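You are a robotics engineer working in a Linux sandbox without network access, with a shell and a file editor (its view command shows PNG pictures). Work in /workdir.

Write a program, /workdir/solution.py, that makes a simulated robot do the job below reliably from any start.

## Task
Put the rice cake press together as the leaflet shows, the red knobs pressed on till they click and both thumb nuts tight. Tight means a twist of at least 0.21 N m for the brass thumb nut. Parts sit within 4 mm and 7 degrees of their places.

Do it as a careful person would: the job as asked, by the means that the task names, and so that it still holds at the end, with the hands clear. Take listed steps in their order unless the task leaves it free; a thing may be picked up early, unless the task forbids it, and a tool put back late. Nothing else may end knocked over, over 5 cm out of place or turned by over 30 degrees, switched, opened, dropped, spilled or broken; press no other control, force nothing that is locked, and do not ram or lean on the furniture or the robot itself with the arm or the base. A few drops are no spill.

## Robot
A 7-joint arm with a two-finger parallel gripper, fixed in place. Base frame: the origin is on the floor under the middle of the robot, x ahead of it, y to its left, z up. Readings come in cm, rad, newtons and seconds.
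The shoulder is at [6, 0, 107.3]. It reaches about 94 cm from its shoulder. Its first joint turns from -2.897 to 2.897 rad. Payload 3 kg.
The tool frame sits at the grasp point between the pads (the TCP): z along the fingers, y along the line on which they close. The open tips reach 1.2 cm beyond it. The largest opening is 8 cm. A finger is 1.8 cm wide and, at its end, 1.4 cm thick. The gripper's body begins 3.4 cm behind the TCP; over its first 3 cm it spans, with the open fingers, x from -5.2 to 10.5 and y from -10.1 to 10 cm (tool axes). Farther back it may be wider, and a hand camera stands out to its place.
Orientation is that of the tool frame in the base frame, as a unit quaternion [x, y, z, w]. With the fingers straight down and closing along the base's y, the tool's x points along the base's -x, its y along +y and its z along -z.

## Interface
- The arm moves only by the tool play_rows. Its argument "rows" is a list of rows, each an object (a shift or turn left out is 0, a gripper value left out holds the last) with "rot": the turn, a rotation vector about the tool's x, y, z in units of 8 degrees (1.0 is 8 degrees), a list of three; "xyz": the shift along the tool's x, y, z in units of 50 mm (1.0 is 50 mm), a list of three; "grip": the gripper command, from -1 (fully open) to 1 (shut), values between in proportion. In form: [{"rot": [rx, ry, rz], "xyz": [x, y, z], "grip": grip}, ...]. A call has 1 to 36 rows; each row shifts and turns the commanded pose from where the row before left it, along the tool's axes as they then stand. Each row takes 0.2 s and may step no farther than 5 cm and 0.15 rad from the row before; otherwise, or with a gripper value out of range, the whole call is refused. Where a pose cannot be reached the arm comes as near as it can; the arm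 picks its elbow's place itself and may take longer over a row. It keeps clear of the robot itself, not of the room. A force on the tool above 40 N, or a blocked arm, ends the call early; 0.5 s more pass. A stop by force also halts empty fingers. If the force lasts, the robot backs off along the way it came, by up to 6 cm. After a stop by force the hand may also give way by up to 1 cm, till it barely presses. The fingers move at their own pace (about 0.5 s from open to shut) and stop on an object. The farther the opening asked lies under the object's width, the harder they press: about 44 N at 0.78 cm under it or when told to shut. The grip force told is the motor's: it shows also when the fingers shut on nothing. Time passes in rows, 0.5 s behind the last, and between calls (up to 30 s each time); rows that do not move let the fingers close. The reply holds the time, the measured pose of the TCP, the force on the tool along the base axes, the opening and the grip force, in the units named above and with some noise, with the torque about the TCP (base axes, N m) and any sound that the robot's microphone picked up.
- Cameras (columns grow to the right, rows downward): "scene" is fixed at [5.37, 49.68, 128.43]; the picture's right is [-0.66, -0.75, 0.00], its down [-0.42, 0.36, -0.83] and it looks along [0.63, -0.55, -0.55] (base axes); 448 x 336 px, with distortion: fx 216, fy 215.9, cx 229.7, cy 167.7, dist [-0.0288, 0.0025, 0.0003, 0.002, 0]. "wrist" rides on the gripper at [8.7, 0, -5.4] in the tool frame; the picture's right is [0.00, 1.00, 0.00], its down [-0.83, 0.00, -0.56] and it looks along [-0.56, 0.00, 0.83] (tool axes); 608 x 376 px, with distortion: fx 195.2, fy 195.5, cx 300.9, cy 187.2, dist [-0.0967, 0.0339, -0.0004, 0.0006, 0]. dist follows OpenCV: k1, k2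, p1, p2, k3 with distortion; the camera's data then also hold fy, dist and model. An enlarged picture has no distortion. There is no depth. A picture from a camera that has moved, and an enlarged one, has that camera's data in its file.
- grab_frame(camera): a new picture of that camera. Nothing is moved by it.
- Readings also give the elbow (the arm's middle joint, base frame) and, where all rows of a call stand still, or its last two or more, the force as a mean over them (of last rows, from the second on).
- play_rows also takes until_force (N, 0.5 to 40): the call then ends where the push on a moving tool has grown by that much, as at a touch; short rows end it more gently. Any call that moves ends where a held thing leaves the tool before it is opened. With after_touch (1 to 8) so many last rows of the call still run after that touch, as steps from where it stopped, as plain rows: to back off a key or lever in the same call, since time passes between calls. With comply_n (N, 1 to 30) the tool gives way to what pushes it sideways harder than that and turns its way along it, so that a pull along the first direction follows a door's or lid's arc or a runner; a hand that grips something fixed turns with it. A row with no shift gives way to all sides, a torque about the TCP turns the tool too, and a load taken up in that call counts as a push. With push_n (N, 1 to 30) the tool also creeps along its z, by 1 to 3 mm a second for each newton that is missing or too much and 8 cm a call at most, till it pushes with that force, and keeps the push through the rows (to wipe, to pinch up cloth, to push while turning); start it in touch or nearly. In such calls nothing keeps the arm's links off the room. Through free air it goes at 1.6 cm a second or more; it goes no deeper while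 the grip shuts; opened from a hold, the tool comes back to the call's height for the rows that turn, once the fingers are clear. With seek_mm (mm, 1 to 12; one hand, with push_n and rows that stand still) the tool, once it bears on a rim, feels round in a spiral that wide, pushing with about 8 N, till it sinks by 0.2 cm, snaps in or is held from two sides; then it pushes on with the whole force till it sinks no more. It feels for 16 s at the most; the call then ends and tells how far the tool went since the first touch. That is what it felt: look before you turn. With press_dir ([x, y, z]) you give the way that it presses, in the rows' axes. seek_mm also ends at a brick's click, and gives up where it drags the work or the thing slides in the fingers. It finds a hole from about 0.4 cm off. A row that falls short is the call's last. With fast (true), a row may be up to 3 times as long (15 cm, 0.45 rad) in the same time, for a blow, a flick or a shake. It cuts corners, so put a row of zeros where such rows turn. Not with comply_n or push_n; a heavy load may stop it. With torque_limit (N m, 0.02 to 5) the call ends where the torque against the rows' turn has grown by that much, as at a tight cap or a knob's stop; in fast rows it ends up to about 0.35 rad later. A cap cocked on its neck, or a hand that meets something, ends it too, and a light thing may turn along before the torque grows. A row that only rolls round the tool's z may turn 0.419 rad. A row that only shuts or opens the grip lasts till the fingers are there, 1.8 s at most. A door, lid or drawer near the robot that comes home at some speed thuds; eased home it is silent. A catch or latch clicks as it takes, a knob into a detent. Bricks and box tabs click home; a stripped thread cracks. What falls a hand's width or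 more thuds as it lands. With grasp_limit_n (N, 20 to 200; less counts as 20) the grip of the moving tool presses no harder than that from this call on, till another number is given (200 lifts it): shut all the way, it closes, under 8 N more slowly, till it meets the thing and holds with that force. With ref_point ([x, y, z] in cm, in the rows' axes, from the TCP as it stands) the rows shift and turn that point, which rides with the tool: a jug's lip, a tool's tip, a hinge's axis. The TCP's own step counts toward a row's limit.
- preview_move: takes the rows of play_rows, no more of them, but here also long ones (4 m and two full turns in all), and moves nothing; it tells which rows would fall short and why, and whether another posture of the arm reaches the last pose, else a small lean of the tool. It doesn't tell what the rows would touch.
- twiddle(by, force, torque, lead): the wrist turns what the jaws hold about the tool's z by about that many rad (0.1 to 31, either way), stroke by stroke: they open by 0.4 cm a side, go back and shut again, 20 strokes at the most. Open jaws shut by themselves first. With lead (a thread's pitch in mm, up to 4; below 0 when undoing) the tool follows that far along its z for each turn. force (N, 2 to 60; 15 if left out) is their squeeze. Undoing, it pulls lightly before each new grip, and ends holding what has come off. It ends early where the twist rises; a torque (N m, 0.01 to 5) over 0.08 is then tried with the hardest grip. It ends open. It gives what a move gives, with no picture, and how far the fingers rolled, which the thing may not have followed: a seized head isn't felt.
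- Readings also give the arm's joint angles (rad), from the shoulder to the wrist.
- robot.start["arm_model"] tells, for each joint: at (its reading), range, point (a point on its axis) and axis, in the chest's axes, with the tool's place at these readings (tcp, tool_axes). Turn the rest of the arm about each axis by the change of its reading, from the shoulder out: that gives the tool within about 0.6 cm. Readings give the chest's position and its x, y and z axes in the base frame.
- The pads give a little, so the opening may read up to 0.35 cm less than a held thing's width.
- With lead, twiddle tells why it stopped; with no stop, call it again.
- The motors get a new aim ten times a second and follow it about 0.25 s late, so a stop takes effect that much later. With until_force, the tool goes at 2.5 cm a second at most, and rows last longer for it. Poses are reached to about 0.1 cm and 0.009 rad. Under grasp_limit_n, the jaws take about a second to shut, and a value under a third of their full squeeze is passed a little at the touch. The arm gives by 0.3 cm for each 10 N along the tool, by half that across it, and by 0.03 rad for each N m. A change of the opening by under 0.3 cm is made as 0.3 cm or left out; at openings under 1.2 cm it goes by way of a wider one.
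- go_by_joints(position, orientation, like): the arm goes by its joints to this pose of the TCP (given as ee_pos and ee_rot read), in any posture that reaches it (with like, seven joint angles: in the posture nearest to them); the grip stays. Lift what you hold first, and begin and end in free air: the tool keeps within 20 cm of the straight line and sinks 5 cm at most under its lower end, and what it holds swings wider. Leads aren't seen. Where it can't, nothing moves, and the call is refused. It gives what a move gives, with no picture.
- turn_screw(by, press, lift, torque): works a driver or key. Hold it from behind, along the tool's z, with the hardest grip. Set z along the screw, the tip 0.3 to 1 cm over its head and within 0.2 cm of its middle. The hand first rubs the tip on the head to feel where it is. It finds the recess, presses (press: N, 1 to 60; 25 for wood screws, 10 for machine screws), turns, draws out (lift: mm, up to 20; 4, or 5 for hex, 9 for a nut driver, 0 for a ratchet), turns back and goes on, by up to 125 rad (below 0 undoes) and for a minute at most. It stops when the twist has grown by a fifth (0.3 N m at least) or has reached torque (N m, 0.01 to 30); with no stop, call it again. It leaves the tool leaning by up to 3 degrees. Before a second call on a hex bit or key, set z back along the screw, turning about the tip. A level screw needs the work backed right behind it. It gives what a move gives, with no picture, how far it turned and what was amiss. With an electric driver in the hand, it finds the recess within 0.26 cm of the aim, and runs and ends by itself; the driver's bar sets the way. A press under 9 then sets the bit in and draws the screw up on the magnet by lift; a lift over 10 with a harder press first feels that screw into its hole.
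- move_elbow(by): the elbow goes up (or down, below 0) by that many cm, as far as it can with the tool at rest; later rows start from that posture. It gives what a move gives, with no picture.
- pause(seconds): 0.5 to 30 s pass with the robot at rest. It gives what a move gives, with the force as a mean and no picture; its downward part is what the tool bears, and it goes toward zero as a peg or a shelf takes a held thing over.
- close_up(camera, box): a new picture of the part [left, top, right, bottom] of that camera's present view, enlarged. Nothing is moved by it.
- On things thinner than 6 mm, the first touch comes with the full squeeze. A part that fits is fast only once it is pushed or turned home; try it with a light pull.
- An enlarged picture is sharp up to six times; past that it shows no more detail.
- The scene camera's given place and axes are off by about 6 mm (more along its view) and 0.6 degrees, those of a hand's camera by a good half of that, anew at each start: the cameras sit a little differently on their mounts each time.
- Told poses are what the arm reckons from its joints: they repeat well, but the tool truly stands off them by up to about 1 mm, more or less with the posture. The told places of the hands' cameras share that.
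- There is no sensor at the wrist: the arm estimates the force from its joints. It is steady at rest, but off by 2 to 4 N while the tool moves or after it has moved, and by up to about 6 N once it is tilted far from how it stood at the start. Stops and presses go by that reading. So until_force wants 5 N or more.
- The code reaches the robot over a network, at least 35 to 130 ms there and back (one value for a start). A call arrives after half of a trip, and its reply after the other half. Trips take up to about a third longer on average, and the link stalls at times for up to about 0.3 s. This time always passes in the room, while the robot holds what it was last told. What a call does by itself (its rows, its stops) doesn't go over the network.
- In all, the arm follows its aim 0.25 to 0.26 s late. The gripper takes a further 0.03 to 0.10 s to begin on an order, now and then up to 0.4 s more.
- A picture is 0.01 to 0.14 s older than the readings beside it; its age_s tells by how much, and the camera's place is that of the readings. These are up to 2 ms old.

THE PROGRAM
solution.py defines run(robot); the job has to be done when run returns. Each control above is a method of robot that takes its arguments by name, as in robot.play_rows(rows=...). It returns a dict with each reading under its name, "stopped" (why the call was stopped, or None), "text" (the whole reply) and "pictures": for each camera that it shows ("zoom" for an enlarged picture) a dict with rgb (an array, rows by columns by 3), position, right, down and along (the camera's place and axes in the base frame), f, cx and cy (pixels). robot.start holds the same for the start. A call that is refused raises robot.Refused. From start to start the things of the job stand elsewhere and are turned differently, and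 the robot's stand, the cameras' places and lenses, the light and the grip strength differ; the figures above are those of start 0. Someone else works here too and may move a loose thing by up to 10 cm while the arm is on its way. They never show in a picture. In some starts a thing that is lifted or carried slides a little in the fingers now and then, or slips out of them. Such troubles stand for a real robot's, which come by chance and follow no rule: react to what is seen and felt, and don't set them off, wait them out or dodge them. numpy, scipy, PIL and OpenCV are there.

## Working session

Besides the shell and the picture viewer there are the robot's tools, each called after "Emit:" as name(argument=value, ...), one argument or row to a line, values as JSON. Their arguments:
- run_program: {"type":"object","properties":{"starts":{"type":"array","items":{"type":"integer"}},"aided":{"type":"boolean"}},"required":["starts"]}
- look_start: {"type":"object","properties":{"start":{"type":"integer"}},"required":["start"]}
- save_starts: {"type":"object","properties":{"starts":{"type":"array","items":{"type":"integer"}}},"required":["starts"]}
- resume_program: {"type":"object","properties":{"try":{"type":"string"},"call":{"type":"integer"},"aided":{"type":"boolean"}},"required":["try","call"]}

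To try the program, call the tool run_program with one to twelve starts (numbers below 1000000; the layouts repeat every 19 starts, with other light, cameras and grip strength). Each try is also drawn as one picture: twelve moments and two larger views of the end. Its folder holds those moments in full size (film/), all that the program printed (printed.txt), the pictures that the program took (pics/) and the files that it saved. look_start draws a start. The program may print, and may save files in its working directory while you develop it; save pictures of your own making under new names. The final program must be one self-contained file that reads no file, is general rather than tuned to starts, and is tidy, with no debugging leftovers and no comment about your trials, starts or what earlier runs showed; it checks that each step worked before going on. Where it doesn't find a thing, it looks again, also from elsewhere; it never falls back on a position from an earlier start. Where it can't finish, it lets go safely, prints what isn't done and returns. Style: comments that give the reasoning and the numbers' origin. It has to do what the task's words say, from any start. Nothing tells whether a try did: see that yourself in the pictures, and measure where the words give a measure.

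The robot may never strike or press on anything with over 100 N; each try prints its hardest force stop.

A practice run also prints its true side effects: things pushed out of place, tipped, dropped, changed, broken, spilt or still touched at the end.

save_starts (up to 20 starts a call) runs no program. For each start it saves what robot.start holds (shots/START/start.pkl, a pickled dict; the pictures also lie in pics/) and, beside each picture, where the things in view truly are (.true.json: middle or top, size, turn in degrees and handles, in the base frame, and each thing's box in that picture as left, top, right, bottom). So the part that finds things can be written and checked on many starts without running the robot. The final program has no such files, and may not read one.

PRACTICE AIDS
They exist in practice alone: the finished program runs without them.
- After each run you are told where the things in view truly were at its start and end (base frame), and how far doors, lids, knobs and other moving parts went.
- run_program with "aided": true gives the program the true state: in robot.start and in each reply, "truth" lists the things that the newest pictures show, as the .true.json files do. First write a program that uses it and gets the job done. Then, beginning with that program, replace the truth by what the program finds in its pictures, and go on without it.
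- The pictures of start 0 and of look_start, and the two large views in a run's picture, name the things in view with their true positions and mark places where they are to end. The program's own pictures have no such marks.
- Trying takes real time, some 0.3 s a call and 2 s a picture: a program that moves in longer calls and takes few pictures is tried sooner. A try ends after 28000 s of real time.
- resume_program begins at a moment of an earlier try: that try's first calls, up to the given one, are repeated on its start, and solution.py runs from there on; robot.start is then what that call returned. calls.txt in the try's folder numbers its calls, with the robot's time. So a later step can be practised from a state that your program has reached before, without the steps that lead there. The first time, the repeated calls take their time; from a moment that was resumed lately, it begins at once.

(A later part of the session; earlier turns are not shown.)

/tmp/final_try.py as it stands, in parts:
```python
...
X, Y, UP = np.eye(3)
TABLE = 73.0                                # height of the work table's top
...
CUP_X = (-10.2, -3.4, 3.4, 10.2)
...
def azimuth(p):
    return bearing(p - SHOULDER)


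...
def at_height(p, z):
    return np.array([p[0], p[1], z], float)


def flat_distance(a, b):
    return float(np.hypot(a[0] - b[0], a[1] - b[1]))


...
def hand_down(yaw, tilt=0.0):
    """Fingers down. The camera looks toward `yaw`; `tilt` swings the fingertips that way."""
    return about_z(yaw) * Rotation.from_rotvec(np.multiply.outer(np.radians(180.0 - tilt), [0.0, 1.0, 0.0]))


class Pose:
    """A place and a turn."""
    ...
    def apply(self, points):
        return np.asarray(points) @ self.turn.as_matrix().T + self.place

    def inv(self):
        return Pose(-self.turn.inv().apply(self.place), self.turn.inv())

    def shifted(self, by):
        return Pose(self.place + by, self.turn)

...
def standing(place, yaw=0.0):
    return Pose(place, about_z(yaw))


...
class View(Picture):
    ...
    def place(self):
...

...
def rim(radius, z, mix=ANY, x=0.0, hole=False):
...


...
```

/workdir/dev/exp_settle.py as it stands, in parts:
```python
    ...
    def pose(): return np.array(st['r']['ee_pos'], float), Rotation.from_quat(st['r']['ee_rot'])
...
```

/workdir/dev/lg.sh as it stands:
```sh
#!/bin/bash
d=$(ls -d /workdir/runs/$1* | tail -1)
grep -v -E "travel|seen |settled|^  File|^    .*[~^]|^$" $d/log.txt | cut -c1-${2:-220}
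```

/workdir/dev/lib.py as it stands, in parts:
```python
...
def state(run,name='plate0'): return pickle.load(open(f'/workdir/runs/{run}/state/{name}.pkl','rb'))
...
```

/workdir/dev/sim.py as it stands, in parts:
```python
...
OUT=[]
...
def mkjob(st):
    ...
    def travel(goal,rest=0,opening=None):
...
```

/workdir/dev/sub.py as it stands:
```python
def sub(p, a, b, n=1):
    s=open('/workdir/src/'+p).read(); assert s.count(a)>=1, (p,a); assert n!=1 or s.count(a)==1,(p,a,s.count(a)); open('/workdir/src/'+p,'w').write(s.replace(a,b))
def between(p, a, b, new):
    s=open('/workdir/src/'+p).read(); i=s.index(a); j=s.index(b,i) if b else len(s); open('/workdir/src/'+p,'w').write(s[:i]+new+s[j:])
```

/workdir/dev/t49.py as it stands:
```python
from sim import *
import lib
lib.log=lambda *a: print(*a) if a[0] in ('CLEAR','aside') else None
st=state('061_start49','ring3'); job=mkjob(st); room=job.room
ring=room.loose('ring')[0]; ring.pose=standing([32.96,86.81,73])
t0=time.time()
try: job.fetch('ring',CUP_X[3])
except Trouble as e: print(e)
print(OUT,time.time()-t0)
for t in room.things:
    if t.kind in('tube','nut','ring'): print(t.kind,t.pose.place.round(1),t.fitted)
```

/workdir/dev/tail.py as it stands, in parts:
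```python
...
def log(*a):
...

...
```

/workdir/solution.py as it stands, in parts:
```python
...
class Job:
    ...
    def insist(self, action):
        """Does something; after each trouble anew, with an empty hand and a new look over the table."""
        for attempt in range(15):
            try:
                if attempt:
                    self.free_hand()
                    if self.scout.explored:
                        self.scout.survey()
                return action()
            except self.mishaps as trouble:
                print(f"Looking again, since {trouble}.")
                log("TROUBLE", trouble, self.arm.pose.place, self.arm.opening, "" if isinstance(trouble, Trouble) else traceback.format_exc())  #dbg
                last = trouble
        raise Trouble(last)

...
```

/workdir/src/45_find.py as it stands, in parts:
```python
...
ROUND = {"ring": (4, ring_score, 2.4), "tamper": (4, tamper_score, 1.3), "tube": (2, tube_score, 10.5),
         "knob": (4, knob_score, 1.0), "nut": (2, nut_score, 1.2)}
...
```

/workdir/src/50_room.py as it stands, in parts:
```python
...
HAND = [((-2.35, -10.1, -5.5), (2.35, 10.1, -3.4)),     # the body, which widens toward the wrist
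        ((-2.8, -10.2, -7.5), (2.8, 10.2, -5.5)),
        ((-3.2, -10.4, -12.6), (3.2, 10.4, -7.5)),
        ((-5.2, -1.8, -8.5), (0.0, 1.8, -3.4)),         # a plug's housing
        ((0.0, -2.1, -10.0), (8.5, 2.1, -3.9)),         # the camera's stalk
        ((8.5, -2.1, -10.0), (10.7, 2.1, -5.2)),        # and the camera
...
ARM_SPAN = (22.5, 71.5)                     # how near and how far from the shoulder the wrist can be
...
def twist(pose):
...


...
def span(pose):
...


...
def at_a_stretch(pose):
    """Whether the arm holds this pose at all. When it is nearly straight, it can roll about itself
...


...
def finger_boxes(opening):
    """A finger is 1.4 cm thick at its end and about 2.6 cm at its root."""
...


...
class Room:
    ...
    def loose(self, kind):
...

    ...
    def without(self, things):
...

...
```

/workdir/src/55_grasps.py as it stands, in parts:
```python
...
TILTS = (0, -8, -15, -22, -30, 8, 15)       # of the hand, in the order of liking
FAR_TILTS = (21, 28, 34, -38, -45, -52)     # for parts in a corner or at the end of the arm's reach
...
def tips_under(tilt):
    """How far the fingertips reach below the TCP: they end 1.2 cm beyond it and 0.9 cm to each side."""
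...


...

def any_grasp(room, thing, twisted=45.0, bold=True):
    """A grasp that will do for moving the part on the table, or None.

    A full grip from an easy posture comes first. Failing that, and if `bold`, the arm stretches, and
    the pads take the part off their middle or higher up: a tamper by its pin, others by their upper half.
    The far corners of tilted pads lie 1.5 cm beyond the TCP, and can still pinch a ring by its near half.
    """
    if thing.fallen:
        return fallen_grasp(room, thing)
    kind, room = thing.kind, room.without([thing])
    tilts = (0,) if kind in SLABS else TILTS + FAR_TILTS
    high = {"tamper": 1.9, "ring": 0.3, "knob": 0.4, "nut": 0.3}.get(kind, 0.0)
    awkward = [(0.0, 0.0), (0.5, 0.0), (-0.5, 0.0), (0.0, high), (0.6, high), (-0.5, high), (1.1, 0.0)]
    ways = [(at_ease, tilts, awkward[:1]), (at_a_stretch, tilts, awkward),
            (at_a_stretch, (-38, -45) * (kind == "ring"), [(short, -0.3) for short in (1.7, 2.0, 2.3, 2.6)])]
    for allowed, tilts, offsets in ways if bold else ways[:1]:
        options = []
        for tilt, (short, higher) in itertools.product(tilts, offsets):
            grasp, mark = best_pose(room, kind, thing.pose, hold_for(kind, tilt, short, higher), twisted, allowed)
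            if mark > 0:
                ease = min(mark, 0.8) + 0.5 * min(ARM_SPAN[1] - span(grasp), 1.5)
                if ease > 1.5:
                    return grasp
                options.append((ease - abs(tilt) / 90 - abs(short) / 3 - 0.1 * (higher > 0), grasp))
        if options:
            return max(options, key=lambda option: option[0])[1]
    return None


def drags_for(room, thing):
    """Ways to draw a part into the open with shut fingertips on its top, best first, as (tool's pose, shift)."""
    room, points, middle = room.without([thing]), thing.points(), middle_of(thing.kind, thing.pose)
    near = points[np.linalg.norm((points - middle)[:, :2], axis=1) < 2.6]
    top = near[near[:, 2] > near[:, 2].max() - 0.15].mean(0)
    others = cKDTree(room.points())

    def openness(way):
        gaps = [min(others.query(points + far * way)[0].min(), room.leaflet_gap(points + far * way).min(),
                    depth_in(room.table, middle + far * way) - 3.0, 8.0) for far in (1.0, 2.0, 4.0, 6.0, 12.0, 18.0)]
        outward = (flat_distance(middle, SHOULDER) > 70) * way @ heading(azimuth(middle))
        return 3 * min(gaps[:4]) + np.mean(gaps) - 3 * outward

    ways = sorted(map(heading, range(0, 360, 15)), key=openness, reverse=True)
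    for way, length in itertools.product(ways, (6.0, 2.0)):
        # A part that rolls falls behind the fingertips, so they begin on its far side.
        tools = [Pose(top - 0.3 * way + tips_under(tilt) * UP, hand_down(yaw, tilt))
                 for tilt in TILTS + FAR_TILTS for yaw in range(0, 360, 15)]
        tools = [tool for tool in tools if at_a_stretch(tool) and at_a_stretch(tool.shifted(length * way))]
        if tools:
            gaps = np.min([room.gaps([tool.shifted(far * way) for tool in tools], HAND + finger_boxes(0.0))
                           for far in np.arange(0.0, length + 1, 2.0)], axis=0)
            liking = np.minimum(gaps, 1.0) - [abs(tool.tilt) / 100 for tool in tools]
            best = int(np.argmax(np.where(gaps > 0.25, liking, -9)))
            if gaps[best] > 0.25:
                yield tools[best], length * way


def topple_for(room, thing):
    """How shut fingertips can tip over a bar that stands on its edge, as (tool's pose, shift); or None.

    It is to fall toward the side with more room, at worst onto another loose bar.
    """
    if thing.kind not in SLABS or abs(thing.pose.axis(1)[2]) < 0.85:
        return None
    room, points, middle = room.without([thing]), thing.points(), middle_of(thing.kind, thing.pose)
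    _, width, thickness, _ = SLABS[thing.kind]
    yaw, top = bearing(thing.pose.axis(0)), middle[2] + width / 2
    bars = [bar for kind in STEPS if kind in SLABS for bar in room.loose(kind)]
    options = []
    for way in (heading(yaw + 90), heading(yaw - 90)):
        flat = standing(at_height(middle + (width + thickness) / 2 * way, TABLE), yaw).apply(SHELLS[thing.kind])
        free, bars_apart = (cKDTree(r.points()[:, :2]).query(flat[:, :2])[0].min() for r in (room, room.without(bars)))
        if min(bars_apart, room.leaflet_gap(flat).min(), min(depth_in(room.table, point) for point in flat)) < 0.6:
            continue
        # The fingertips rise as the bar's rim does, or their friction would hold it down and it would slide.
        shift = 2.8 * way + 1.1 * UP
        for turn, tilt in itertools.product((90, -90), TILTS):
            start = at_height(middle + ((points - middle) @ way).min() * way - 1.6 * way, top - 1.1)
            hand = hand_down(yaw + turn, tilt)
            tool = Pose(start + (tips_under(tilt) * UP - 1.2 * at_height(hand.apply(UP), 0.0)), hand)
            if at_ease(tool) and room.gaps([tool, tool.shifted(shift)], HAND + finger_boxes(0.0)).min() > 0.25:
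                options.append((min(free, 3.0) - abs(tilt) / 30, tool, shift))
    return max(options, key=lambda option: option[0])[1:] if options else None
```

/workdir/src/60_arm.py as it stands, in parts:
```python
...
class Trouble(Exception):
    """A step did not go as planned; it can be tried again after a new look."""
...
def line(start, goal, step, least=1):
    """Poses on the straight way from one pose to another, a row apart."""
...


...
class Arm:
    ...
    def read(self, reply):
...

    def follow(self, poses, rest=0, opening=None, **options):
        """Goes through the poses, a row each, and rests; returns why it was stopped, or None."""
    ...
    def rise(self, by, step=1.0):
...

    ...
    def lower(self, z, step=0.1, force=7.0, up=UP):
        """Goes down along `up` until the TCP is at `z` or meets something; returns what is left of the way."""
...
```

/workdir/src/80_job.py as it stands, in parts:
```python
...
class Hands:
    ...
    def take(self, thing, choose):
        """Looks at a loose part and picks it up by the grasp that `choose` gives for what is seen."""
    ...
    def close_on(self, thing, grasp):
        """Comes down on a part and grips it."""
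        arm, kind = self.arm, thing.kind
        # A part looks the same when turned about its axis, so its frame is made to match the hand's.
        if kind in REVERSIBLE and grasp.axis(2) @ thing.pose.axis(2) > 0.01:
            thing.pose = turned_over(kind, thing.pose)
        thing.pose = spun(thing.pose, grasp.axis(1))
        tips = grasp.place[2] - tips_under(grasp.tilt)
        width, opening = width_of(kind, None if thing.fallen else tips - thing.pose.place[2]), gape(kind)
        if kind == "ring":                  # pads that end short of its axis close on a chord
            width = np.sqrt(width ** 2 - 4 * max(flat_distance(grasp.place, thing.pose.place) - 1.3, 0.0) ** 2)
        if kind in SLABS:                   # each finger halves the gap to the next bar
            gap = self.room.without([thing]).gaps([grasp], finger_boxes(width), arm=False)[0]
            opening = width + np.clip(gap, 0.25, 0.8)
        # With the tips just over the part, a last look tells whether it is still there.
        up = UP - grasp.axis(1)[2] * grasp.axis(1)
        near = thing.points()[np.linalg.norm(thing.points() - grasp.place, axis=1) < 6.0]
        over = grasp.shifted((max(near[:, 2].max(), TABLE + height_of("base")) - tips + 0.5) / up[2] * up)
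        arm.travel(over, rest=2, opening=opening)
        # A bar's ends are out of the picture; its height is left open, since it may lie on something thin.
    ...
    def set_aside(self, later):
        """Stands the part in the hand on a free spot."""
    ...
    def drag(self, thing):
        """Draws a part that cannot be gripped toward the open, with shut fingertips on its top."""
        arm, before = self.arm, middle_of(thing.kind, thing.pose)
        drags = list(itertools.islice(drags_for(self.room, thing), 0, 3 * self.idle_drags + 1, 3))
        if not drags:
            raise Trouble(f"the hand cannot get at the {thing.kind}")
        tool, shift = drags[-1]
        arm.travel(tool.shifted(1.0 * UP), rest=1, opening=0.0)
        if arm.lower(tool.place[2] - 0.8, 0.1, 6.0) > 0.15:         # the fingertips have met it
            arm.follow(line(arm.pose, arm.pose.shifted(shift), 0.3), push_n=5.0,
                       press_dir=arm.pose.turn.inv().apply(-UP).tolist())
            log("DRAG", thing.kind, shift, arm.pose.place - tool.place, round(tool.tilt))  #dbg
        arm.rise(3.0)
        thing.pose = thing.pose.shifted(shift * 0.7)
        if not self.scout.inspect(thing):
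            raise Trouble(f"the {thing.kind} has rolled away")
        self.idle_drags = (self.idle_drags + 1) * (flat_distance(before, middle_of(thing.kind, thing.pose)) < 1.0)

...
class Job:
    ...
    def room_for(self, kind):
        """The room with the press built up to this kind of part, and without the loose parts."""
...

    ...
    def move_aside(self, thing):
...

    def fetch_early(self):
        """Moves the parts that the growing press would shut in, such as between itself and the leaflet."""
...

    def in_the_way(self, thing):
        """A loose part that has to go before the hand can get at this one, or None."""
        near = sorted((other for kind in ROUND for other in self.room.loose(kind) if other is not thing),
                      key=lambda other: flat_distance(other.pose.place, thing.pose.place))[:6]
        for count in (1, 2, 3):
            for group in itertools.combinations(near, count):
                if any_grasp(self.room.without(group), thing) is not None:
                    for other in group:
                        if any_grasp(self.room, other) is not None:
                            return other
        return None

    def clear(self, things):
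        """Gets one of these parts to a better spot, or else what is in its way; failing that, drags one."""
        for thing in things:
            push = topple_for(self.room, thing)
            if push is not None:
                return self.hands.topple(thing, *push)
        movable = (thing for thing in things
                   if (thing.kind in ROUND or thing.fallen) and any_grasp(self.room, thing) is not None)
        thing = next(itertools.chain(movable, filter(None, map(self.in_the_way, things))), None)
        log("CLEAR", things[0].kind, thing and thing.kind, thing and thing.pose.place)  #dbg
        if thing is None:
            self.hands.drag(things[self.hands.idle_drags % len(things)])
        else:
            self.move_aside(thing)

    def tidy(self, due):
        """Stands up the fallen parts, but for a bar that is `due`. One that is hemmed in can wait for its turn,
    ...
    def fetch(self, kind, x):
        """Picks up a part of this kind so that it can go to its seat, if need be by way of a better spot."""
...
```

```bash
cd /workdir; cat > /tmp/ed.py <<'E'
exec(open('/workdir/dev/sub.py').read())
between('80_job.py','    def move_aside(','    def fetch_early(','''    def move_aside(self, thing, blocked=None):
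        """Takes a part to a free spot, away from the lane in which the arm comes to a `blocked` one."""
        self.hands.take(thing, lambda: any_grasp(self.room, thing, twist(self.arm.pose)))
        later = self.room_for(thing.kind)
        if blocked is not None:
            lane = standing(at_height(blocked.pose.place, TABLE), azimuth(blocked.pose.place))
            later.clutter = np.vstack([later.clutter, lane.apply(np.mgrid[-36:10:3, -8:9:4, :1].reshape(3, -1).T)])
        self.hands.set_aside(later)

''')
between('80_job.py','        movable = (thing for thing in things','    def tidy(','''        log("CLEAR", things[0].kind, things[0].pose.place)  #dbg
        for thing in things:
            if (thing.kind in ROUND or thing.fallen) and any_grasp(self.room, thing) is not None:
                return self.move_aside(thing)
        for thing in things:
            other = self.in_the_way(thing)
            if other is not None:
                log("CLEAR for it", other.kind, other.pose.place)  #dbg
                return self.move_aside(other, thing)
        self.hands.drag(things[self.hands.idle_drags % len(things)])

''')
E
python3 /tmp/ed.py; cd dev; python3 t49.py; for g in "0 1 2 3 4" "5 6 7 8 9" "10 11 12 13 14" "15 16 17 18"; do python3 sim.py $g & done; wait
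```

```text
CLEAR ring [32.96 86.81 73.  ]
aside tube [ 9.007 77.36  73.   ] -37 -0.1 tilt 0 0 lean 0.0 q [0 0 0 0 0 0 0]
CLEAR ring [32.96 86.81 73.  ]
aside tube [ 7.486 65.363 73.   ] -37 -0.1 tilt 0 0 lean 0.0 q [0 0 0 0 0 0 0]
CLEAR ring [32.96 86.81 73.  ]
aside ring [32.975 59.318 73.   ] -37 -0.1 tilt -45 -45 lean 0.0 q [0 0 0 0 0 0 0]
['(ring t-45 s71.5 tw166 h0.9 o2.6)'] 10.680139780044556
ring [48.5 62.  74.3] True
ring [43.2 66.2 74.3] True
ring [53.8 57.8 74.3] True
ring [33.  59.3 73. ] False
tube [ 7.5 65.4 73. ] False
tube [ 9.  77.4 73. ] False
nut [17.  53.7 73. ] False
nut [33.4 78.5 73. ] False
15 (ring t-30 s70.1 tw137 h1.2 o0.0) (ring t-22 s71.3 tw176 h1.2 o0.0) (tamper t34 s69.8 tw33 h3.3 o0.0) 13s
10 EARLY:knob EARLY:knob (ring t-15 s71.5 tw147 h1.2 o0.0) 14s
5 (ring t-30 s70.8 tw162 h1.2 o0.0) 23s
0 (ring t0 s71.3 tw131 h1.2 o0.0) (ring t-30 s71.7 tw176 h1.5 o0.6) (tamper t-45 s71.2 tw179 h5.2 o0.6) (knob t-22 s66.8 tw187 h0.3 o0.0) (knob t28 s71.4 tw56 h0.3 o0.0) 29s
6 EARLY:knob (knob t-8 s71.0 tw173 h0.3 o0.0) (knob t28 s71.4 tw18 h0.3 o0.0) 14s
11 (ring t-30 s71.2 tw152 h1.5 o0.6) (nut t-30 s71.5 tw121 h0.5 o0.0) 27s
16 (ring t15 s71.4 tw15 h1.2 o0.0) (knob t-22 s68.7 tw38 h0.3 o0.0) 35s
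1 (ring t-22 s70.3 tw162 h1.2 o0.0) 19s
12  10s
7 EARLY:nut (nut t15 s69.7 tw-101 h0.5 o0.5) 21s
2  14s
17 (ring t-30 s70.8 tw157 h1.2 o1.1) 14s
8 EARLY:knob EARLY:knob (knob t21 s71.5 tw36 h0.3 o0.0) 13s
18  10s
13 EARLY:knob EARLY:nut 22s
3 EARLY:knob 12s
14 (tamper t-8 s71.2 tw135 h3.3 o0.0) (tamper t15 s70.7 tw32 h3.3 o0.0) (knob t15 s71.4 tw94 h0.3 o0.0) 12s
4  12s
9 EARLY:knob (knob t-22 s66.8 tw152 h0.3 o0.0) (tamper t34 s71.4 tw34 h5.2 o0.6) (tube t-15 s70.8 tw177 h9.2 o0.0) (tube t-15 s71.0 tw179 h9.2 o0.0) 20s
```

```bash
cd /workdir; cat dev/build.py; grep -n "^15[0-5] " runs/061_start49/calls.txt | cut -c1-150; python3 dev/build.py until=tamper0 resume=061_start49:ring3
```

```text
import glob, sys, re
args = dict(a.split('=') for a in sys.argv[1:] if '=' in a)
src = ''.join(open(f).read() for f in sorted(glob.glob('/workdir/src/*.py')))
if 'final' in sys.argv:
    src = ''.join(l for l in src.splitlines(True) if not l.rstrip().endswith('#dbg')).replace('  #fin', '')
else:
    src = ''.join(l for l in src.splitlines(True) if not l.rstrip().endswith('#fin'))
    src += open('/workdir/dev/tail.py').read() + '\nRESUME = %r\nUNTIL = %r\nKINDS = %r\n' % (args.get('resume') and '/workdir/runs/%s/state/%s.pkl' % tuple(args['resume'].split(':')), args.get('until'), args.get('kinds'))
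    if 'exp' in args: src += open('/workdir/dev/%s.py' % args['exp']).read()
open('/workdir/solution.py', 'w').write(src); compile(src, 'solution.py', 'exec')
150:150 283.6 s play_rows
151:151 283.7 s close_up
152:152 284.9 s play_rows
153:153 285.0 s close_up
154:154 316.2 s play_rows
155:155 317.6 s play_rows
```

Emit:
resume_program(
  try="061_start49",
  call=132,
)

```text
start 49: the program ran to its end; ended at 959 s after 218 calls; force stops 0; side effects: none; picture: runs/062_start49/film.png
truly, at the start (base frame, cm): press base middle [51.2, 59.8, 81.1], turned -39.0 degrees; green mould plate middle [45.6, 46.1, 73.5], turned 143.0 degrees; yellow press bar middle [36.6, 41.9, 73.6], turned -45.0 degrees; wooden top bar middle [33.3, 38.2, 73.6], turned -45.0 degrees; steel mould ring middle [5.1, 64.6, 74.2], turned -8.0 degrees; white tamper middle [60.2, 30.6, 76.7], turned -43.0 degrees; steel mould ring middle [28.4, 83.7, 74.2], turned 89.0 degrees; white tamper middle [52.6, 18.3, 76.7], turned -140.0 degrees; steel mould ring middle [21.2, 61.1, 74.2], turned -158.0 degrees; white tamper middle [75.4, 25.1, 76.7], turned 41.0 degrees; steel mould ring middle [14.0, 76.8, 74.2], turned -37.0 degrees; white tamper middle [60.2, 15.2, 76.7], turned 117.0 degrees; guide tube middle [24.9, 74.4, 79.4], turned -67.0 degrees; guide tube middle [27.2, 68.9, 79.4], turned -67.0 degrees; red knob middle [65.4, 40.8, 73.9], turned -69.0 degrees; red knob middle [69.8, 28.8, 73.9], turned 2.0 degrees
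truly, at the end (base frame, cm): press base middle [51.2, 59.8, 81.1], turned -39.0 degrees; green mould plate middle [51.1, 59.9, 74.8], turned 142.0 degrees; yellow press bar middle [36.6, 41.9, 73.6], turned -45.0 degrees; wooden top bar middle [33.3, 38.2, 73.6], turned -45.0 degrees; steel mould ring middle [48.4, 62.0, 75.5], turned -173.0 degrees; white tamper middle [60.2, 30.6, 76.7], turned -43.0 degrees; steel mould ring middle [34.0, 88.0, 74.2], turned 96.0 degrees; white tamper middle [52.6, 18.3, 76.7], turned -140.0 degrees; steel mould ring middle [43.1, 66.3, 75.5], turned -59.0 degrees; white tamper middle [75.4, 25.1, 76.7], turned 41.0 degrees; steel mould ring middle [53.8, 57.8, 75.5], turned -64.0 degrees; white tamper middle [60.2, 15.2, 76.7], turned 117.0 degrees; guide tube middle [8.7, 71.9, 78.2], turned -56.0 degrees; guide tube middle [39.3, 52.8, 78.2], turned -81.0 degrees; red knob middle [65.4, 40.8, 73.9], turned -69.0 degrees; red knob middle [69.8, 28.8, 73.9], turned 2.0 degrees
Looking again, since the ring is not where it was.
Looking again, since the fingers did not close on the ring.
Looking again, since the hand cannot get at the ring.
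Looking again, since the hand cannot get at the ring.
Looking again, since the hand cannot get at the ring.
Looking again, since the hand cannot get at the ring.
Looking again, since the hand cannot get at the ring.
Looking again, since the hand cannot get at the ring.
Looking again, since the hand cannot get at the ring.
Looking again, since the hand cannot get at the ring.
Looking again, since the hand cannot get at the ring.
Looking again, since the hand cannot get at the ring.
Looking again, since the hand cannot get at the ring.
Looking again, since the hand cannot get at the ring.
Looking again, since the hand cannot get at the ring.
Giving up, since the hand cannot get at the ring. Not done: ring, tamper, tamper, tamper, tamper, tube, tube, press bar, knob, knob, knob, knob, top bar, nut, nut.
```

```bash
cd /workdir; dev/lg.sh 062_start49 400 | head -60 | cut -c1-220; ls runs/062_start49/fits | head -40
```

```text
 127   243 ===== ring3
 127   243 CLEAR ring [28.41 83.76 73.  ]
 129   248 TROUBLE the ring is not where it was [28.16 82.84 93.4 ] 8.0 
 142   270 slab base [0.85]
 142   270 slab press bar [0.78, 0.78]
 142   270 slab top bar [0.73, 0.73]
 142   270 CLEAR ring [33.04 86.87 73.  ]
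 142   270 CLEAR for it tube [24.75 74.34 74.2 ]
 144   296 located tube [24.89 74.43 74.2 ] 0.0 0.71
 144   296 grasp tube 128 0 68.1
 146   299 last look [0.07 0.03 0.  ] 0.94
 148   303 gripped tube 1.6 30.8
 149   303 hold tube [-0.    0.03  0.03] 0.0 0.84 1.6 
 151   305 hold tube [-0. -0.  0.] 0.0 0.93 1.6 
 153   311 aside tube [ 8.7  71.96 73.  ] -37 0.0 tilt 0 0 lean 0.0 q [ 1.42  0.84  0.15  1.46 -0.15  0.85 -2.14]
 155   315 CLEAR ring [33.04 86.87 73.  ]
 155   315 CLEAR for it tube [27.17 68.91 74.2 ]
 157   320 located tube [27.2  68.88 74.2 ] 0.0 0.59
 157   320 grasp tube 131 0 63.4
 159   323 last look [0.07 0.05 0.  ] 0.87
 162   328 gripped tube 1.6 31.4
 163   328 hold tube [0.   0.04 0.05] 0.0 0.72 1.6 
 165   330 hold tube [-0. -0. -0.] 0.0 0.85 1.6 
 167   336 aside tube [39.26 52.71 73.  ] -37 -0.0 tilt 0 0 lean 0.0 q [ 0.99  0.58  0.02  1.93 -0.01  0.62 -2.32]
 169   339 CLEAR ring [33.04 86.87 73.  ]
 171   345 located ring [32.98 86.78 73.  ] 0.0 1.0
 171   345 grasp ring 167 -45 71.5
 173   349 last look [0.03 0.04 0.  ] 0.87
 177   354 gripped ring 0.0 21.5
 177   354 TROUBLE the fingers did not close on the ring [31.66 84.51 75.34] 0.0 
 190   374 slab base [0.8]
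 190   374 slab press bar [0.72, 0.75]
 190   374 slab top bar [0.93, 0.93]
 198   393 inspect ring [34.  88.  74.2] 0.0 -> [33.93 88.02 74.16] lean 1 0.96
 198   393 CLEAR ring [33.93 88.02 73.  ]
 198   393 TROUBLE the hand cannot get at the ring [16.88 75.54 84.7 ] 7.96 
 210   438 slab base [0.91]
 210   438 slab press bar [0.77, 0.77]
 210   438 slab top bar [0.83, 0.83]
 210   438 CLEAR ring [33.98 88.05 73.  ]
 210   438 TROUBLE the hand cannot get at the ring [ 74.44  30.93 106.37] 7.96 
 222   482 slab base [0.84]
 222   482 slab press bar [0.78, 0.78]
 222   482 slab top bar [0.73, 0.74]
 222   482 CLEAR ring [33.9  88.03 73.  ]
 222   482 TROUBLE the hand cannot get at the ring [  5.51  68.97 106.46] 7.96 
 234   526 slab base [0.86]
 234   526 slab press bar [0.7, 0.73]
 234   526 slab top bar [0.91, 0.91]
 234   526 CLEAR ring [33.95 88.03 73.  ]
 234   526 TROUBLE the hand cannot get at the ring [ 73.03  40.65 106.6 ] 7.96 
 246   570 slab base [0.9]
 246   570 slab press bar [0.76, 0.76]
 246   570 slab top bar [0.84, 0.84]
 246   570 CLEAR ring [34.   88.12 73.  ]
 246   570 TROUBLE the hand cannot get at the ring [  4.51  69.39 106.46] 7.96 
 258   614 slab base [0.96]
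 258   614 slab press bar [0.8, 0.8]
 258   614 slab top bar [0.74, 0.74]
 258   614 CLEAR ring [33.94 88.08 73.  ]
0144_locate_tube.jpg
0144_locate_tube.pkl
0146_close_on_tube.jpg
0146_close_on_tube.pkl
0149_fit_upright_tube.jpg
0149_fit_upright_tube.pkl
0151_fit_upright_tube.jpg
0151_fit_upright_tube.pkl
0157_locate_tube.jpg
0157_locate_tube.pkl
0159_close_on_tube.jpg
0159_close_on_tube.pkl
0163_fit_upright_tube.jpg
0163_fit_upright_tube.pkl
0165_fit_upright_tube.jpg
0165_fit_upright_tube.pkl
0171_locate_ring.jpg
0171_locate_ring.pkl
0173_close_on_ring.jpg
0173_close_on_ring.pkl
0198_inspect_ring_0.jpg
```

```bash
cd /workdir; cat > /tmp/ed.py <<'E'
exec(open('/workdir/dev/sub.py').read())
sub('55_grasps.py','''    ways = [(at_ease, tilts, awkward[:1]), (at_a_stretch, tilts, awkward),
            (at_a_stretch, (-38, -45) * (kind == "ring"), [(short, -0.3) for short in (1.7, 2.0, 2.3, 2.6)])]
''','''    ways = [(at_ease, tilts, awkward[:1]), (at_a_stretch, tilts, awkward)]
    if kind == "ring":                      # any farther from its axis, they would squeeze it out
        ways += [(at_a_stretch, (-38, -45), [(short, -0.3)]) for short in (1.5, 1.9, 2.3)]
''')
E
python3 /tmp/ed.py; cd dev; python3 t49.py; cd ..; python3 dev/build.py until=tamper0 resume=061_start49:ring3; sed -i 's/for attempt in range(15)/for attempt in range(3)/' solution.py; sed -n 34,44p runs/062_start49/calls.txt | head -0; grep -n "^17[0-9] " runs/062_start49/calls.txt
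```

```text
CLEAR ring [32.96 86.81 73.  ]
aside tube [ 9.007 77.36  73.   ] -37 -0.1 tilt 0 0 lean 0.0 q [0 0 0 0 0 0 0]
CLEAR ring [32.96 86.81 73.  ]
aside tube [ 7.486 65.363 73.   ] -37 -0.1 tilt 0 0 lean 0.0 q [0 0 0 0 0 0 0]
CLEAR ring [32.96 86.81 73.  ]
aside ring [14.393 69.551 73.   ] -37 -0.1 tilt -45 -45 lean 0.0 q [0 0 0 0 0 0 0]
['(ring t-45 s71.7 tw173 h0.9 o2.3)'] 15.793936967849731
ring [48.5 62.  74.3] True
ring [43.2 66.2 74.3] True
ring [53.8 57.8 74.3] True
ring [14.4 69.6 73. ] False
tube [ 7.5 65.4 73. ] False
tube [ 9.  77.4 73. ] False
nut [17.  53.7 73. ] False
nut [33.4 78.5 73. ] False
170:170 329.7 s close_up
171:171 333.2 s play_rows
172:172 335.8 s play_rows
173:173 337.2 s play_rows
174:174 339.0 s play_rows
175:175 344.8 s play_rows
176:176 344.9 s close_up
177:177 348.6 s play_rows
178:178 348.7 s close_up
179:179 349.8 s play_rows
```

Emit:
resume_program(
  try="062_start49",
  call=174,
)

```text
start 49: the program ran to its end; ended at 512 s after 62 calls; force stops 0; side effects: none; picture: runs/063_start49/film.png
truly, at the start (base frame, cm): press base middle [51.2, 59.8, 81.1], turned -39.0 degrees; green mould plate middle [45.6, 46.1, 73.5], turned 143.0 degrees; yellow press bar middle [36.6, 41.9, 73.6], turned -45.0 degrees; wooden top bar middle [33.3, 38.2, 73.6], turned -45.0 degrees; steel mould ring middle [5.1, 64.6, 74.2], turned -8.0 degrees; white tamper middle [60.2, 30.6, 76.7], turned -43.0 degrees; steel mould ring middle [28.4, 83.7, 74.2], turned 89.0 degrees; white tamper middle [52.6, 18.3, 76.7], turned -140.0 degrees; steel mould ring middle [21.2, 61.1, 74.2], turned -158.0 degrees; white tamper middle [75.4, 25.1, 76.7], turned 41.0 degrees; steel mould ring middle [14.0, 76.8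, 74.2], turned -37.0 degrees; white tamper middle [60.2, 15.2, 76.7], turned 117.0 degrees; guide tube middle [24.9, 74.4, 79.4], turned -67.0 degrees; guide tube middle [27.2, 68.9, 79.4], turned -67.0 degrees; red knob middle [65.4, 40.8, 73.9], turned -69.0 degrees; red knob middle [69.8, 28.8, 73.9], turned 2.0 degrees
truly, at the end (base frame, cm): press base middle [51.2, 59.8, 81.1], turned -39.0 degrees; green mould plate middle [51.1, 59.9, 74.8], turned 142.0 degrees; yellow press bar middle [36.6, 41.9, 73.6], turned -45.0 degrees; wooden top bar middle [33.3, 38.2, 73.6], turned -45.0 degrees; steel mould ring middle [48.4, 62.0, 75.5], turned -173.0 degrees; white tamper middle [60.2, 30.6, 76.7], turned -43.0 degrees; steel mould ring middle [33.8, 89.1, 74.2], turned 46.0 degrees; white tamper middle [52.6, 18.3, 76.7], turned -140.0 degrees; steel mould ring middle [43.1, 66.3, 75.5], turned -59.0 degrees; white tamper middle [75.4, 25.1, 76.7], turned 41.0 degrees; steel mould ring middle [53.8, 57.8, 75.5], turned -64.0 degrees; white tamper middle [60.2, 15.2, 76.7], turned 117.0 degrees; guide tube middle [8.7, 71.9, 78.2], turned -56.0 degrees; guide tube middle [39.3, 52.8, 78.2], turned -81.0 degrees; red knob middle [65.4, 40.8, 73.9], turned -69.0 degrees; red knob middle [69.8, 28.8, 73.9], turned 2.0 degrees
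Looking again, since the ring is not where it was.
Looking again, since the fingers did not close on the ring.
Looking again, since the hand cannot get at the ring.
Giving up, since the hand cannot get at the ring. Not done: ring, tamper, tamper, tamper, tamper, tube, tube, press bar, knob, knob, knob, knob, top bar, nut, nut.
```

```bash
cd /workdir; dev/lg.sh 063_start49 400 | head -40 | cut -c1-220; grep -A12 "grasp ring" runs/063_start49/log.txt | cut -c1-200; ls runs/063_start49/film runs/063_start49/pics | tail -50 | tr '\n' ' '
```

```text
 127   339 ===== ring3
 127   339 CLEAR ring [28.41 83.76 73.  ]
 129   347 TROUBLE the ring is not where it was [28.19 82.76 93.34] 7.96 
 142   369 slab base [0.83]
 142   369 slab press bar [0.76, 0.77]
 142   369 slab top bar [0.73, 0.73]
 150   392 inspect tube [ 8.6 71.7 79.4] 0.0 -> [ 8.65 71.93 78.15] lean 0 0.84
 158   412 inspect tube [39.5 52.5 79.4] 0.0 -> [39.23 52.82 78.15] lean 0 0.85
 158   412 CLEAR ring [32.97 86.8  73.  ]
 160   428 located ring [33.   86.79 73.  ] 0.0 1.0
 160   428 grasp ring 173 -45 71.7
 162   432 last look [0.06 0.01 0.  ] 0.87
 165   437 gripped ring 0.0 22.1
 165   437 TROUBLE the fingers did not close on the ring [32.05 84.67 75.37] 0.0 
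 178   456 slab base [0.86]
 178   456 slab press bar [0.76, 0.78]
 178   456 slab top bar [0.9, 0.9]
 186   476 inspect ring [33.7 89.1 74.2] 0.0 -> [33.78 89.08 74.17] lean 1 0.91
 186   476 CLEAR ring [33.78 89.08 73.  ]
 186   476 TROUBLE the hand cannot get at the ring [16.68 75.97 84.67] 7.96 
 189   512 real 219 cpu 83
 160   428 grasp ring 173 -45 71.7
 160   428 travel [32.06 84.69 77.38] 173 -45 floor 83.4 q [ 1.17  1.05  0.13  0.91 -0.19  0.81 -2.98]
 162   432 last look [0.06 0.01 0.  ] 0.87
 162   432 settled 0 0.058
 164   435 settled 1 0.058
 165   437 gripped ring 0.0 22.1
 165   437 TROUBLE the fingers did not close on the ring [32.05 84.67 75.37] 0.0 
 168   441 travel [  3.61  69.18 106.46] 51 -24 floor 92.8 q [ 1.29  1.38 -0.07  0.85 -0.29  0.14 -2.72]
 170   446 travel [ 18.41  69.61 106.46] 63 -24 floor 106.5 q [ 2.05  0.79 -0.63  1.02  0.09  1.68 -0.97]
 172   449 travel [ 37.49  66.3  106.46] 78 -24 floor 106.4 q [ 1.87  0.81 -0.67  1.03  0.08  1.6  -1.17]
 174   451 travel [ 55.49  53.97 106.46] 96 -24 floor 106.4 q [ 1.61  0.84 -0.69  1.    0.09  1.5  -1.41]
 176   454 travel [ 73.07  40.74 106.46] 112 -24 floor 106.5 q [ 1.41  0.73 -0.74  1.24  0.06  1.27 -1.69]
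 178   456 slab base [0.86]
209_zoom.json 209_zoom.png 215_zoom.json 215_zoom.png 217_zoom.json 217_zoom.png 219_zoom.json 219_zoom.png 221_zoom.json 221_zoom.png 224_zoom.json 224_zoom.png 226_zoom.json 226_zoom.png 228_zoom.json 228_zoom.png 231_zoom.json 231_zoom.png 233_zoom.json 233_zoom.png 235_zoom.json 235_zoom.png 237_zoom.json 237_zoom.png 240_zoom.json 240_zoom.png 242_zoom.json 242_zoom.png 244_zoom.json 244_zoom.png 247_zoom.json 247_zoom.png 255_zoom.json 255_zoom.png 257_zoom.json 257_zoom.png 259_zoom.json 259_zoom.png 261_zoom.json 261_zoom.png 264_zoom.json 264_zoom.png 266_zoom.json 266_zoom.png 268_zoom.json 268_zoom.png 270_zoom.json 270_zoom.png 272_zoom.json 272_zoom.png 
```

```bash
cd /workdir; cp -r src /tmp/src_pinch; cat > /tmp/ed.py <<'E'
exec(open('/workdir/dev/sub.py').read())
old=open('/workdir/src_bak10/55_grasps.py').read()
between('55_grasps.py','def any_grasp(','def drags_for(',old[old.index('def any_grasp('):old.index('def drags_for(')])
sub('80_job.py','''        if kind == "ring":                  # pads that end short of its axis close on a chord
            width = np.sqrt(width ** 2 - 4 * max(flat_distance(grasp.place, thing.pose.place) - 1.3, 0.0) ** 2)
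''','')
between('55_grasps.py','    ways = sorted(map(heading','def topple_for(','''    # A part that rolls falls behind the fingertips, so they begin on its far side. In a ring they hook its rim.
    aheads = (0.6, 1.2, 1.8) if thing.kind == "ring" and not thing.fallen else (-0.3,)
    hands = [Pose(top + tips_under(tilt) * UP, hand_down(yaw, tilt))
             for tilt in TILTS + FAR_TILTS for yaw in range(0, 360, 15)]
    hands = [hand for hand in hands if span(hand) < ARM_SPAN[1] + 2.5]
    ways = sorted(map(heading, range(0, 360, 15)), key=openness, reverse=True)
    for way, ahead, length in itertools.product(ways, aheads, (6.0, 2.0)):
        tools = [hand.shifted(ahead * way) for hand in hands]
        tools = [tool for tool in tools if at_a_stretch(tool) and at_a_stretch(tool.shifted(length * way))]
        if tools:
            gaps = np.min([room.gaps([tool.shifted(far * way) for tool in tools], HAND + finger_boxes(0.0))
                           for far in np.arange(0.0, length + 1, 2.0)], axis=0)
            liking = np.minimum(gaps, 1.0) - [abs(tool.tilt) / 100 for tool in tools]
            best = int(np.argmax(np.where(gaps > 0.25, liking, -9)))
            if gaps[best] > 0.25:
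                yield tools[best], length * way


''')
E
python3 /tmp/ed.py; cd dev; cat > t49b.py <<'E'
from sim import *
st=state('061_start49','ring3'); job=mkjob(st); room=job.room
ring=room.loose('ring')[0]; ring.pose=standing([32.98,86.8,73])
for r in (room,room.without(room.loose('tube'))):
    t0=time.time()
    for tool,sh in drags_for(r,ring): print(tool.place,round(tool.tilt),round(twist(tool)),round(span(tool),2),sh,flat_distance(tool.place,ring.pose.place))
    print(time.time()-t0)
E
python3 t49b.py
```

```text
0.20755863189697266
[32.08  85.241 76.885] -45 182 71.74 [-3.    -5.196  0.   ] 1.8000000000000078
[32.08  85.241 76.848] -52 167 71.71 [-1.    -1.732  0.   ] 1.8000000000000078
[32.514 85.061 76.885] -45 167 71.77 [-1.553 -5.796  0.   ] 1.7999999999999958
[32.514 85.061 76.885] -45 167 71.77 [-0.518 -1.932  0.   ] 1.7999999999999958
[32.98  85.    76.848] -52 168 71.75 [-0. -2.  0.] 1.7999999999999972
0.20865368843078613
```

```bash
cd /workdir; python3 dev/build.py until=tamper0 resume=061_start49:ring3; sed -i 's/for attempt in range(15)/for attempt in range(3)/' solution.py
```

```text
(no output)
```

Emit:
resume_program(
  try="062_start49",
  call=174,
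)

```text
start 49: the program ran to its end; ended at 577 s after 97 calls; force stops 0; side effects: none; picture: runs/064_start49/film.png
truly, at the start (base frame, cm): press base middle [51.2, 59.8, 81.1], turned -39.0 degrees; green mould plate middle [45.6, 46.1, 73.5], turned 143.0 degrees; yellow press bar middle [36.6, 41.9, 73.6], turned -45.0 degrees; wooden top bar middle [33.3, 38.2, 73.6], turned -45.0 degrees; steel mould ring middle [5.1, 64.6, 74.2], turned -8.0 degrees; white tamper middle [60.2, 30.6, 76.7], turned -43.0 degrees; steel mould ring middle [28.4, 83.7, 74.2], turned 89.0 degrees; white tamper middle [52.6, 18.3, 76.7], turned -140.0 degrees; steel mould ring middle [21.2, 61.1, 74.2], turned -158.0 degrees; white tamper middle [75.4, 25.1, 76.7], turned 41.0 degrees; steel mould ring middle [14.0, 76.8, 74.2], turned -37.0 degrees; white tamper middle [60.2, 15.2, 76.7], turned 117.0 degrees; guide tube middle [24.9, 74.4, 79.4], turned -67.0 degrees; guide tube middle [27.2, 68.9, 79.4], turned -67.0 degrees; red knob middle [65.4, 40.8, 73.9], turned -69.0 degrees; red knob middle [69.8, 28.8, 73.9], turned 2.0 degrees
truly, at the end (base frame, cm): press base middle [51.2, 59.8, 81.1], turned -39.0 degrees; green mould plate middle [51.1, 59.9, 74.8], turned 142.0 degrees; yellow press bar middle [36.6, 41.9, 73.6], turned -45.0 degrees; wooden top bar middle [33.3, 38.2, 73.6], turned -45.0 degrees; steel mould ring middle [48.4, 62.0, 75.5], turned -173.0 degrees; white tamper middle [60.2, 30.6, 76.7], turned -43.0 degrees; steel mould ring middle [59.2, 53.6, 75.5], turned 132.0 degrees; white tamper middle [52.6, 18.3, 76.7], turned -140.0 degrees; steel mould ring middle [43.1, 66.3, 75.5], turned -59.0 degrees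; white tamper middle [75.4, 25.1, 76.7], turned 41.0 degrees; steel mould ring middle [53.8, 57.8, 75.5], turned -64.0 degrees; white tamper middle [60.2, 15.2, 76.7], turned 117.0 degrees; guide tube middle [8.7, 71.9, 78.2], turned -56.0 degrees; guide tube middle [39.3, 52.8, 78.2], turned -81.0 degrees; red knob middle [65.4, 40.8, 73.9], turned -69.0 degrees; red knob middle [69.8, 28.8, 73.9], turned 2.0 degrees
Looking again, since the ring is not where it was.
```

```bash
cd /workdir; dev/lg.sh 064_start49 400 | head -50 | cut -c1-220
```

```text
 127   339 ===== ring3
 127   339 CLEAR ring [28.41 83.76 73.  ]
 129   345 TROUBLE the ring is not where it was [28.29 82.75 93.35] 7.96 
 142   367 slab base [0.89]
 142   367 slab press bar [0.79, 0.79]
 142   367 slab top bar [0.72, 0.72]
 150   387 inspect tube [ 8.7 71.7 79.4] 0.0 -> [ 8.64 71.93 78.12] lean 0 0.87
 158   404 inspect tube [39.5 52.4 79.4] 0.0 -> [39.24 52.81 78.15] lean 0 0.85
 158   404 CLEAR ring [32.94 86.79 73.  ]
 160   440    ! stopped in row 18: the force on the tool changed by as much as was ask [31.94, 85.33, 76.88] [-0.7, -1.7, 4.4] 0.0 {}
 161   445 DRAG ring [-3.  -5.2  0. ] [-3.02 -5.21 -0.81] -45
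 170   456 inspect ring [30.8 83.1 74.2] 0.0 -> [32.67 86.3  74.15] lean 1 0.96
 170   456 CLEAR ring [32.67 86.3  73.  ]
 172   486    ! stopped in row 14: the force on the tool changed by as much as was ask [31.4, 85.12, 76.87] [-1.1, 0.1, 3.5] 0.0 {}
 173   488 DRAG ring [-1.41 -1.41  0.  ] [-1.47 -1.29 -0.17] -38
 182   498 inspect ring [31.7 85.3 74.2] 0.0 -> [31.92 85.56 74.18] lean 1 0.95
 182   498 CLEAR ring [31.92 85.56 73.  ]
 184   507 located ring [31.96 85.53 73.  ] 0.0 1.0
 184   507 grasp ring 167 -45 71.4
 186   510 last look [0.05 0.07 0.  ] 0.62
 189   514 gripped ring 4.6 31.2
 190   514 hold ring [-0.    0.05 -0.06] 0.0 0.76 4.6 
 192   515 hold ring [ 0.    0.01 -0.  ] 0.0 0.65 4.6 
 196   537 aside ring [15.89 66.55 73.  ] -37 0.01 tilt -45 -45 lean 0.0 q [ 1.5   1.19 -0.44  1.12  1.05  1.55  0.62]
 200   544 located ring [15.85 66.54 73.  ] 0.0 1.0
 200   544 grasp ring 8 15 55.2
 202   547 last look [0.04 0.01 0.  ] 0.83
 205   552 gripped ring 4.64 30.9
 206   552 hold ring [0.   0.   0.05] 0.0 0.78 4.64 
 209   559 measured cup [59.07 53.56 74.3 ] [-0.1   0.06] 0.57 from [-7.  -0.5 21.8]
 209   559 aim ring -42 15
 210   559 hold ring [-0.    0.   -0.28] 0.0 0.76 4.64 SLID
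 212   563 hold ring [-0.   -0.    0.01] 0.0 0.66 4.64 
 221   574 home ring 0.0 0.03 [-0.1, 0.7, 2.6]
 223   576 after ring [0.   0.07 0.01] 0.78 0.0
 224   577 ===== tamper0
 224   577 real 291 cpu 75
```

```bash
cd /workdir; cat > /tmp/ed.py <<'E'
exec(open('/workdir/dev/sub.py').read())
sub('55_grasps.py','''def drags_for(room, thing):
    """Ways to draw a part into the open with shut fingertips on its top, best first, as (tool's pose, shift)."""
''','''def drag_for(room, thing, skip=0):
    """How shut fingertips on its top can draw a part into the open, as (tool's pose, shift); or None.

    The `skip` best ways are passed over, if there are others.
    """
''')
sub('55_grasps.py','''    ways = sorted(map(heading, range(0, 360, 15)), key=openness, reverse=True)
''','''    ways, drags = sorted(map(heading, range(0, 360, 15)), key=openness, reverse=True), []
''')
sub('55_grasps.py','''        if tools:
            gaps = np.min([room.gaps([tool.shifted(far''','''        if tools:
            gaps = np.min([room.gaps([tool.shifted(far''')
sub('55_grasps.py','''                yield tools[best], length * way
''','''                drags.append((tools[best], length * way))
        if len(drags) > skip:
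            break
    return drags[-1] if drags else None
''')
between('80_job.py','        drags = list(itertools.islice(','        arm.rise(3.0)\n        thing.pose = thing.pose.shifted(shift * 0.7)','''        drag = drag_for(self.room, thing, 3 * self.idle_drags)
        if drag is None:
            raise Trouble(f"the hand cannot get at the {thing.kind}")
        tool, shift = drag
        arm.travel(tool.shifted(1.0 * UP), rest=1, opening=0.0)
        met = arm.lower(tool.place[2] - 0.8, 0.1, 6.0) > 0.15       # inside a ring they may meet nothing
        pressing = {"push_n": 5.0, "press_dir": arm.pose.turn.inv().apply(-UP).tolist()}
        arm.follow(line(arm.pose, arm.pose.shifted(shift), 0.3), **(pressing if met else {"until_force": 10.0}))
        log("DRAG", thing.kind, met, shift, arm.pose.place - tool.place, round(tool.tilt))  #dbg
''')
between('80_job.py','    def in_the_way(','    def clear(','''    def in_the_way(self, thing):
        """A loose part that has to go before the hand can grip this one, or at least drag it; or None."""
        room = self.room
        near = sorted((other for kind in ROUND for other in room.loose(kind) if other is not thing),
                      key=lambda other: flat_distance(other.pose.place, thing.pose.place))[:6]
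        for way_in in (any_grasp, drag_for):
            if way_in(room.without(near), thing) is not None and way_in(room, thing) is None:
                groups = (group for count in (1, 2, 3) for group in itertools.combinations(near, count)
                          if way_in(room.without(group), thing) is not None)
                for other in itertools.chain.from_iterable(groups):
                    if any_grasp(room, other) is not None:
                        return other
        return None

''')
E
python3 /tmp/ed.py; grep -n "drags_for" src/* dev/*.py; sed -n '/^def drag_for/,/^def topple_for/p' src/55_grasps.py; cd dev; cat > t49.py <<'E'
from sim import *
import lib
lib.log=lambda *a: print(*a) if a[0][:5] in ('CLEAR','aside') else None
st=state('061_start49','ring3'); job=mkjob(st); room=job.room
ring=room.loose('ring')[0]; ring.pose=standing([32.96,86.81,73])
def drag(t):
    d=drag_for(room,t); print('drag',d and (d[0].place,d[0].tilt,d[1])); t.pose=t.pose.shifted(d[1]*.3)
job.hands.drag=drag
t0=time.time()
try: job.fetch('ring',CUP_X[3])
except Trouble as e: print(e)
print(OUT,time.time()-t0)
E
python3 t49.py
```

```text
dev/d5.py:12:        d=list(itertools.islice(drags_for(room,th),3)); print(kind,run[9:],i,t['tilt'],'no grasp; drags',len(d),'%.1f %.1f'%(dt,time.time()-t0)); continue
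dev/t49b.py:6:    for tool,sh in drags_for(r,ring): print(tool.place,round(tool.tilt),round(twist(tool)),round(span(tool),2),sh,flat_distance(tool.place,ring.pose.place))
def drag_for(room, thing, skip=0):
    """How shut fingertips on its top can draw a part into the open, as (tool's pose, shift); or None.

    The `skip` best ways are passed over, if there are others.
    """
    room, points, middle = room.without([thing]), thing.points(), middle_of(thing.kind, thing.pose)
    near = points[np.linalg.norm((points - middle)[:, :2], axis=1) < 2.6]
    top = near[near[:, 2] > near[:, 2].max() - 0.15].mean(0)
    others = cKDTree(room.points())

    def openness(way):
        gaps = [min(others.query(points + far * way)[0].min(), room.leaflet_gap(points + far * way).min(),
                    depth_in(room.table, middle + far * way) - 3.0, 8.0) for far in (1.0, 2.0, 4.0, 6.0, 12.0, 18.0)]
        outward = (flat_distance(middle, SHOULDER) > 70) * way @ heading(azimuth(middle))
        return 3 * min(gaps[:4]) + np.mean(gaps) - 3 * outward

    # A part that rolls falls behind the fingertips, so they begin on its far side. In a ring they hook its rim.
    aheads = (0.6, 1.2, 1.8) if thing.kind == "ring" and not thing.fallen else (-0.3,)
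    hands = [Pose(top + tips_under(tilt) * UP, hand_down(yaw, tilt))
             for tilt in TILTS + FAR_TILTS for yaw in range(0, 360, 15)]
    hands = [hand for hand in hands if span(hand) < ARM_SPAN[1] + 2.5]
    ways, drags = sorted(map(heading, range(0, 360, 15)), key=openness, reverse=True), []
    for way, ahead, length in itertools.product(ways, aheads, (6.0, 2.0)):
        tools = [hand.shifted(ahead * way) for hand in hands]
        tools = [tool for tool in tools if at_a_stretch(tool) and at_a_stretch(tool.shifted(length * way))]
        if tools:
            gaps = np.min([room.gaps([tool.shifted(far * way) for tool in tools], HAND + finger_boxes(0.0))
                           for far in np.arange(0.0, length + 1, 2.0)], axis=0)
            liking = np.minimum(gaps, 1.0) - [abs(tool.tilt) / 100 for tool in tools]
            best = int(np.argmax(np.where(gaps > 0.25, liking, -9)))
            if gaps[best] > 0.25:
                drags.append((tools[best], length * way))
        if len(drags) > skip:
            break
    return drags[-1] if drags else None


def topple_for(room, thing):
CLEAR ring [32.96 86.81 73.  ]
CLEAR for it tube [24.576 74.267 74.2  ]
aside tube [ 9.007 77.36  73.   ] -37 -0.1 tilt 0 0 lean 0.0 q [0 0 0 0 0 0 0]
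CLEAR ring [32.96 86.81 73.  ]
CLEAR for it tube [27.19  68.794 74.2  ]
aside tube [ 7.486 65.363 73.   ] -37 -0.1 tilt 0 0 lean 0.0 q [0 0 0 0 0 0 0]
CLEAR ring [32.96 86.81 73.  ]
drag (array([32.06 , 85.251, 76.885]), -45.0, array([-3.   , -5.196,  0.   ]))
CLEAR ring [32.06  85.251 73.   ]
aside ring [17.383 63.545 73.   ] -37 -0.1 tilt -45 -45 lean 0.0 q [0 0 0 0 0 0 0]
['(ring t-45 s71.2 tw166 h1.2 o1.1)'] 8.607433319091797
```

```bash
cd /workdir; python3 dev/build.py final; python3 dev/lint.py solution.py; awk 'length>120' solution.py; wc -l solution.py; python3 dev/build.py until=tamper0 resume=061_start49:ring3; sed -i 's/for attempt in range(15)/for attempt in range(5)/' solution.py
```

```text
once: ['__mul__']
attr never read: set()
2510 solution.py
```

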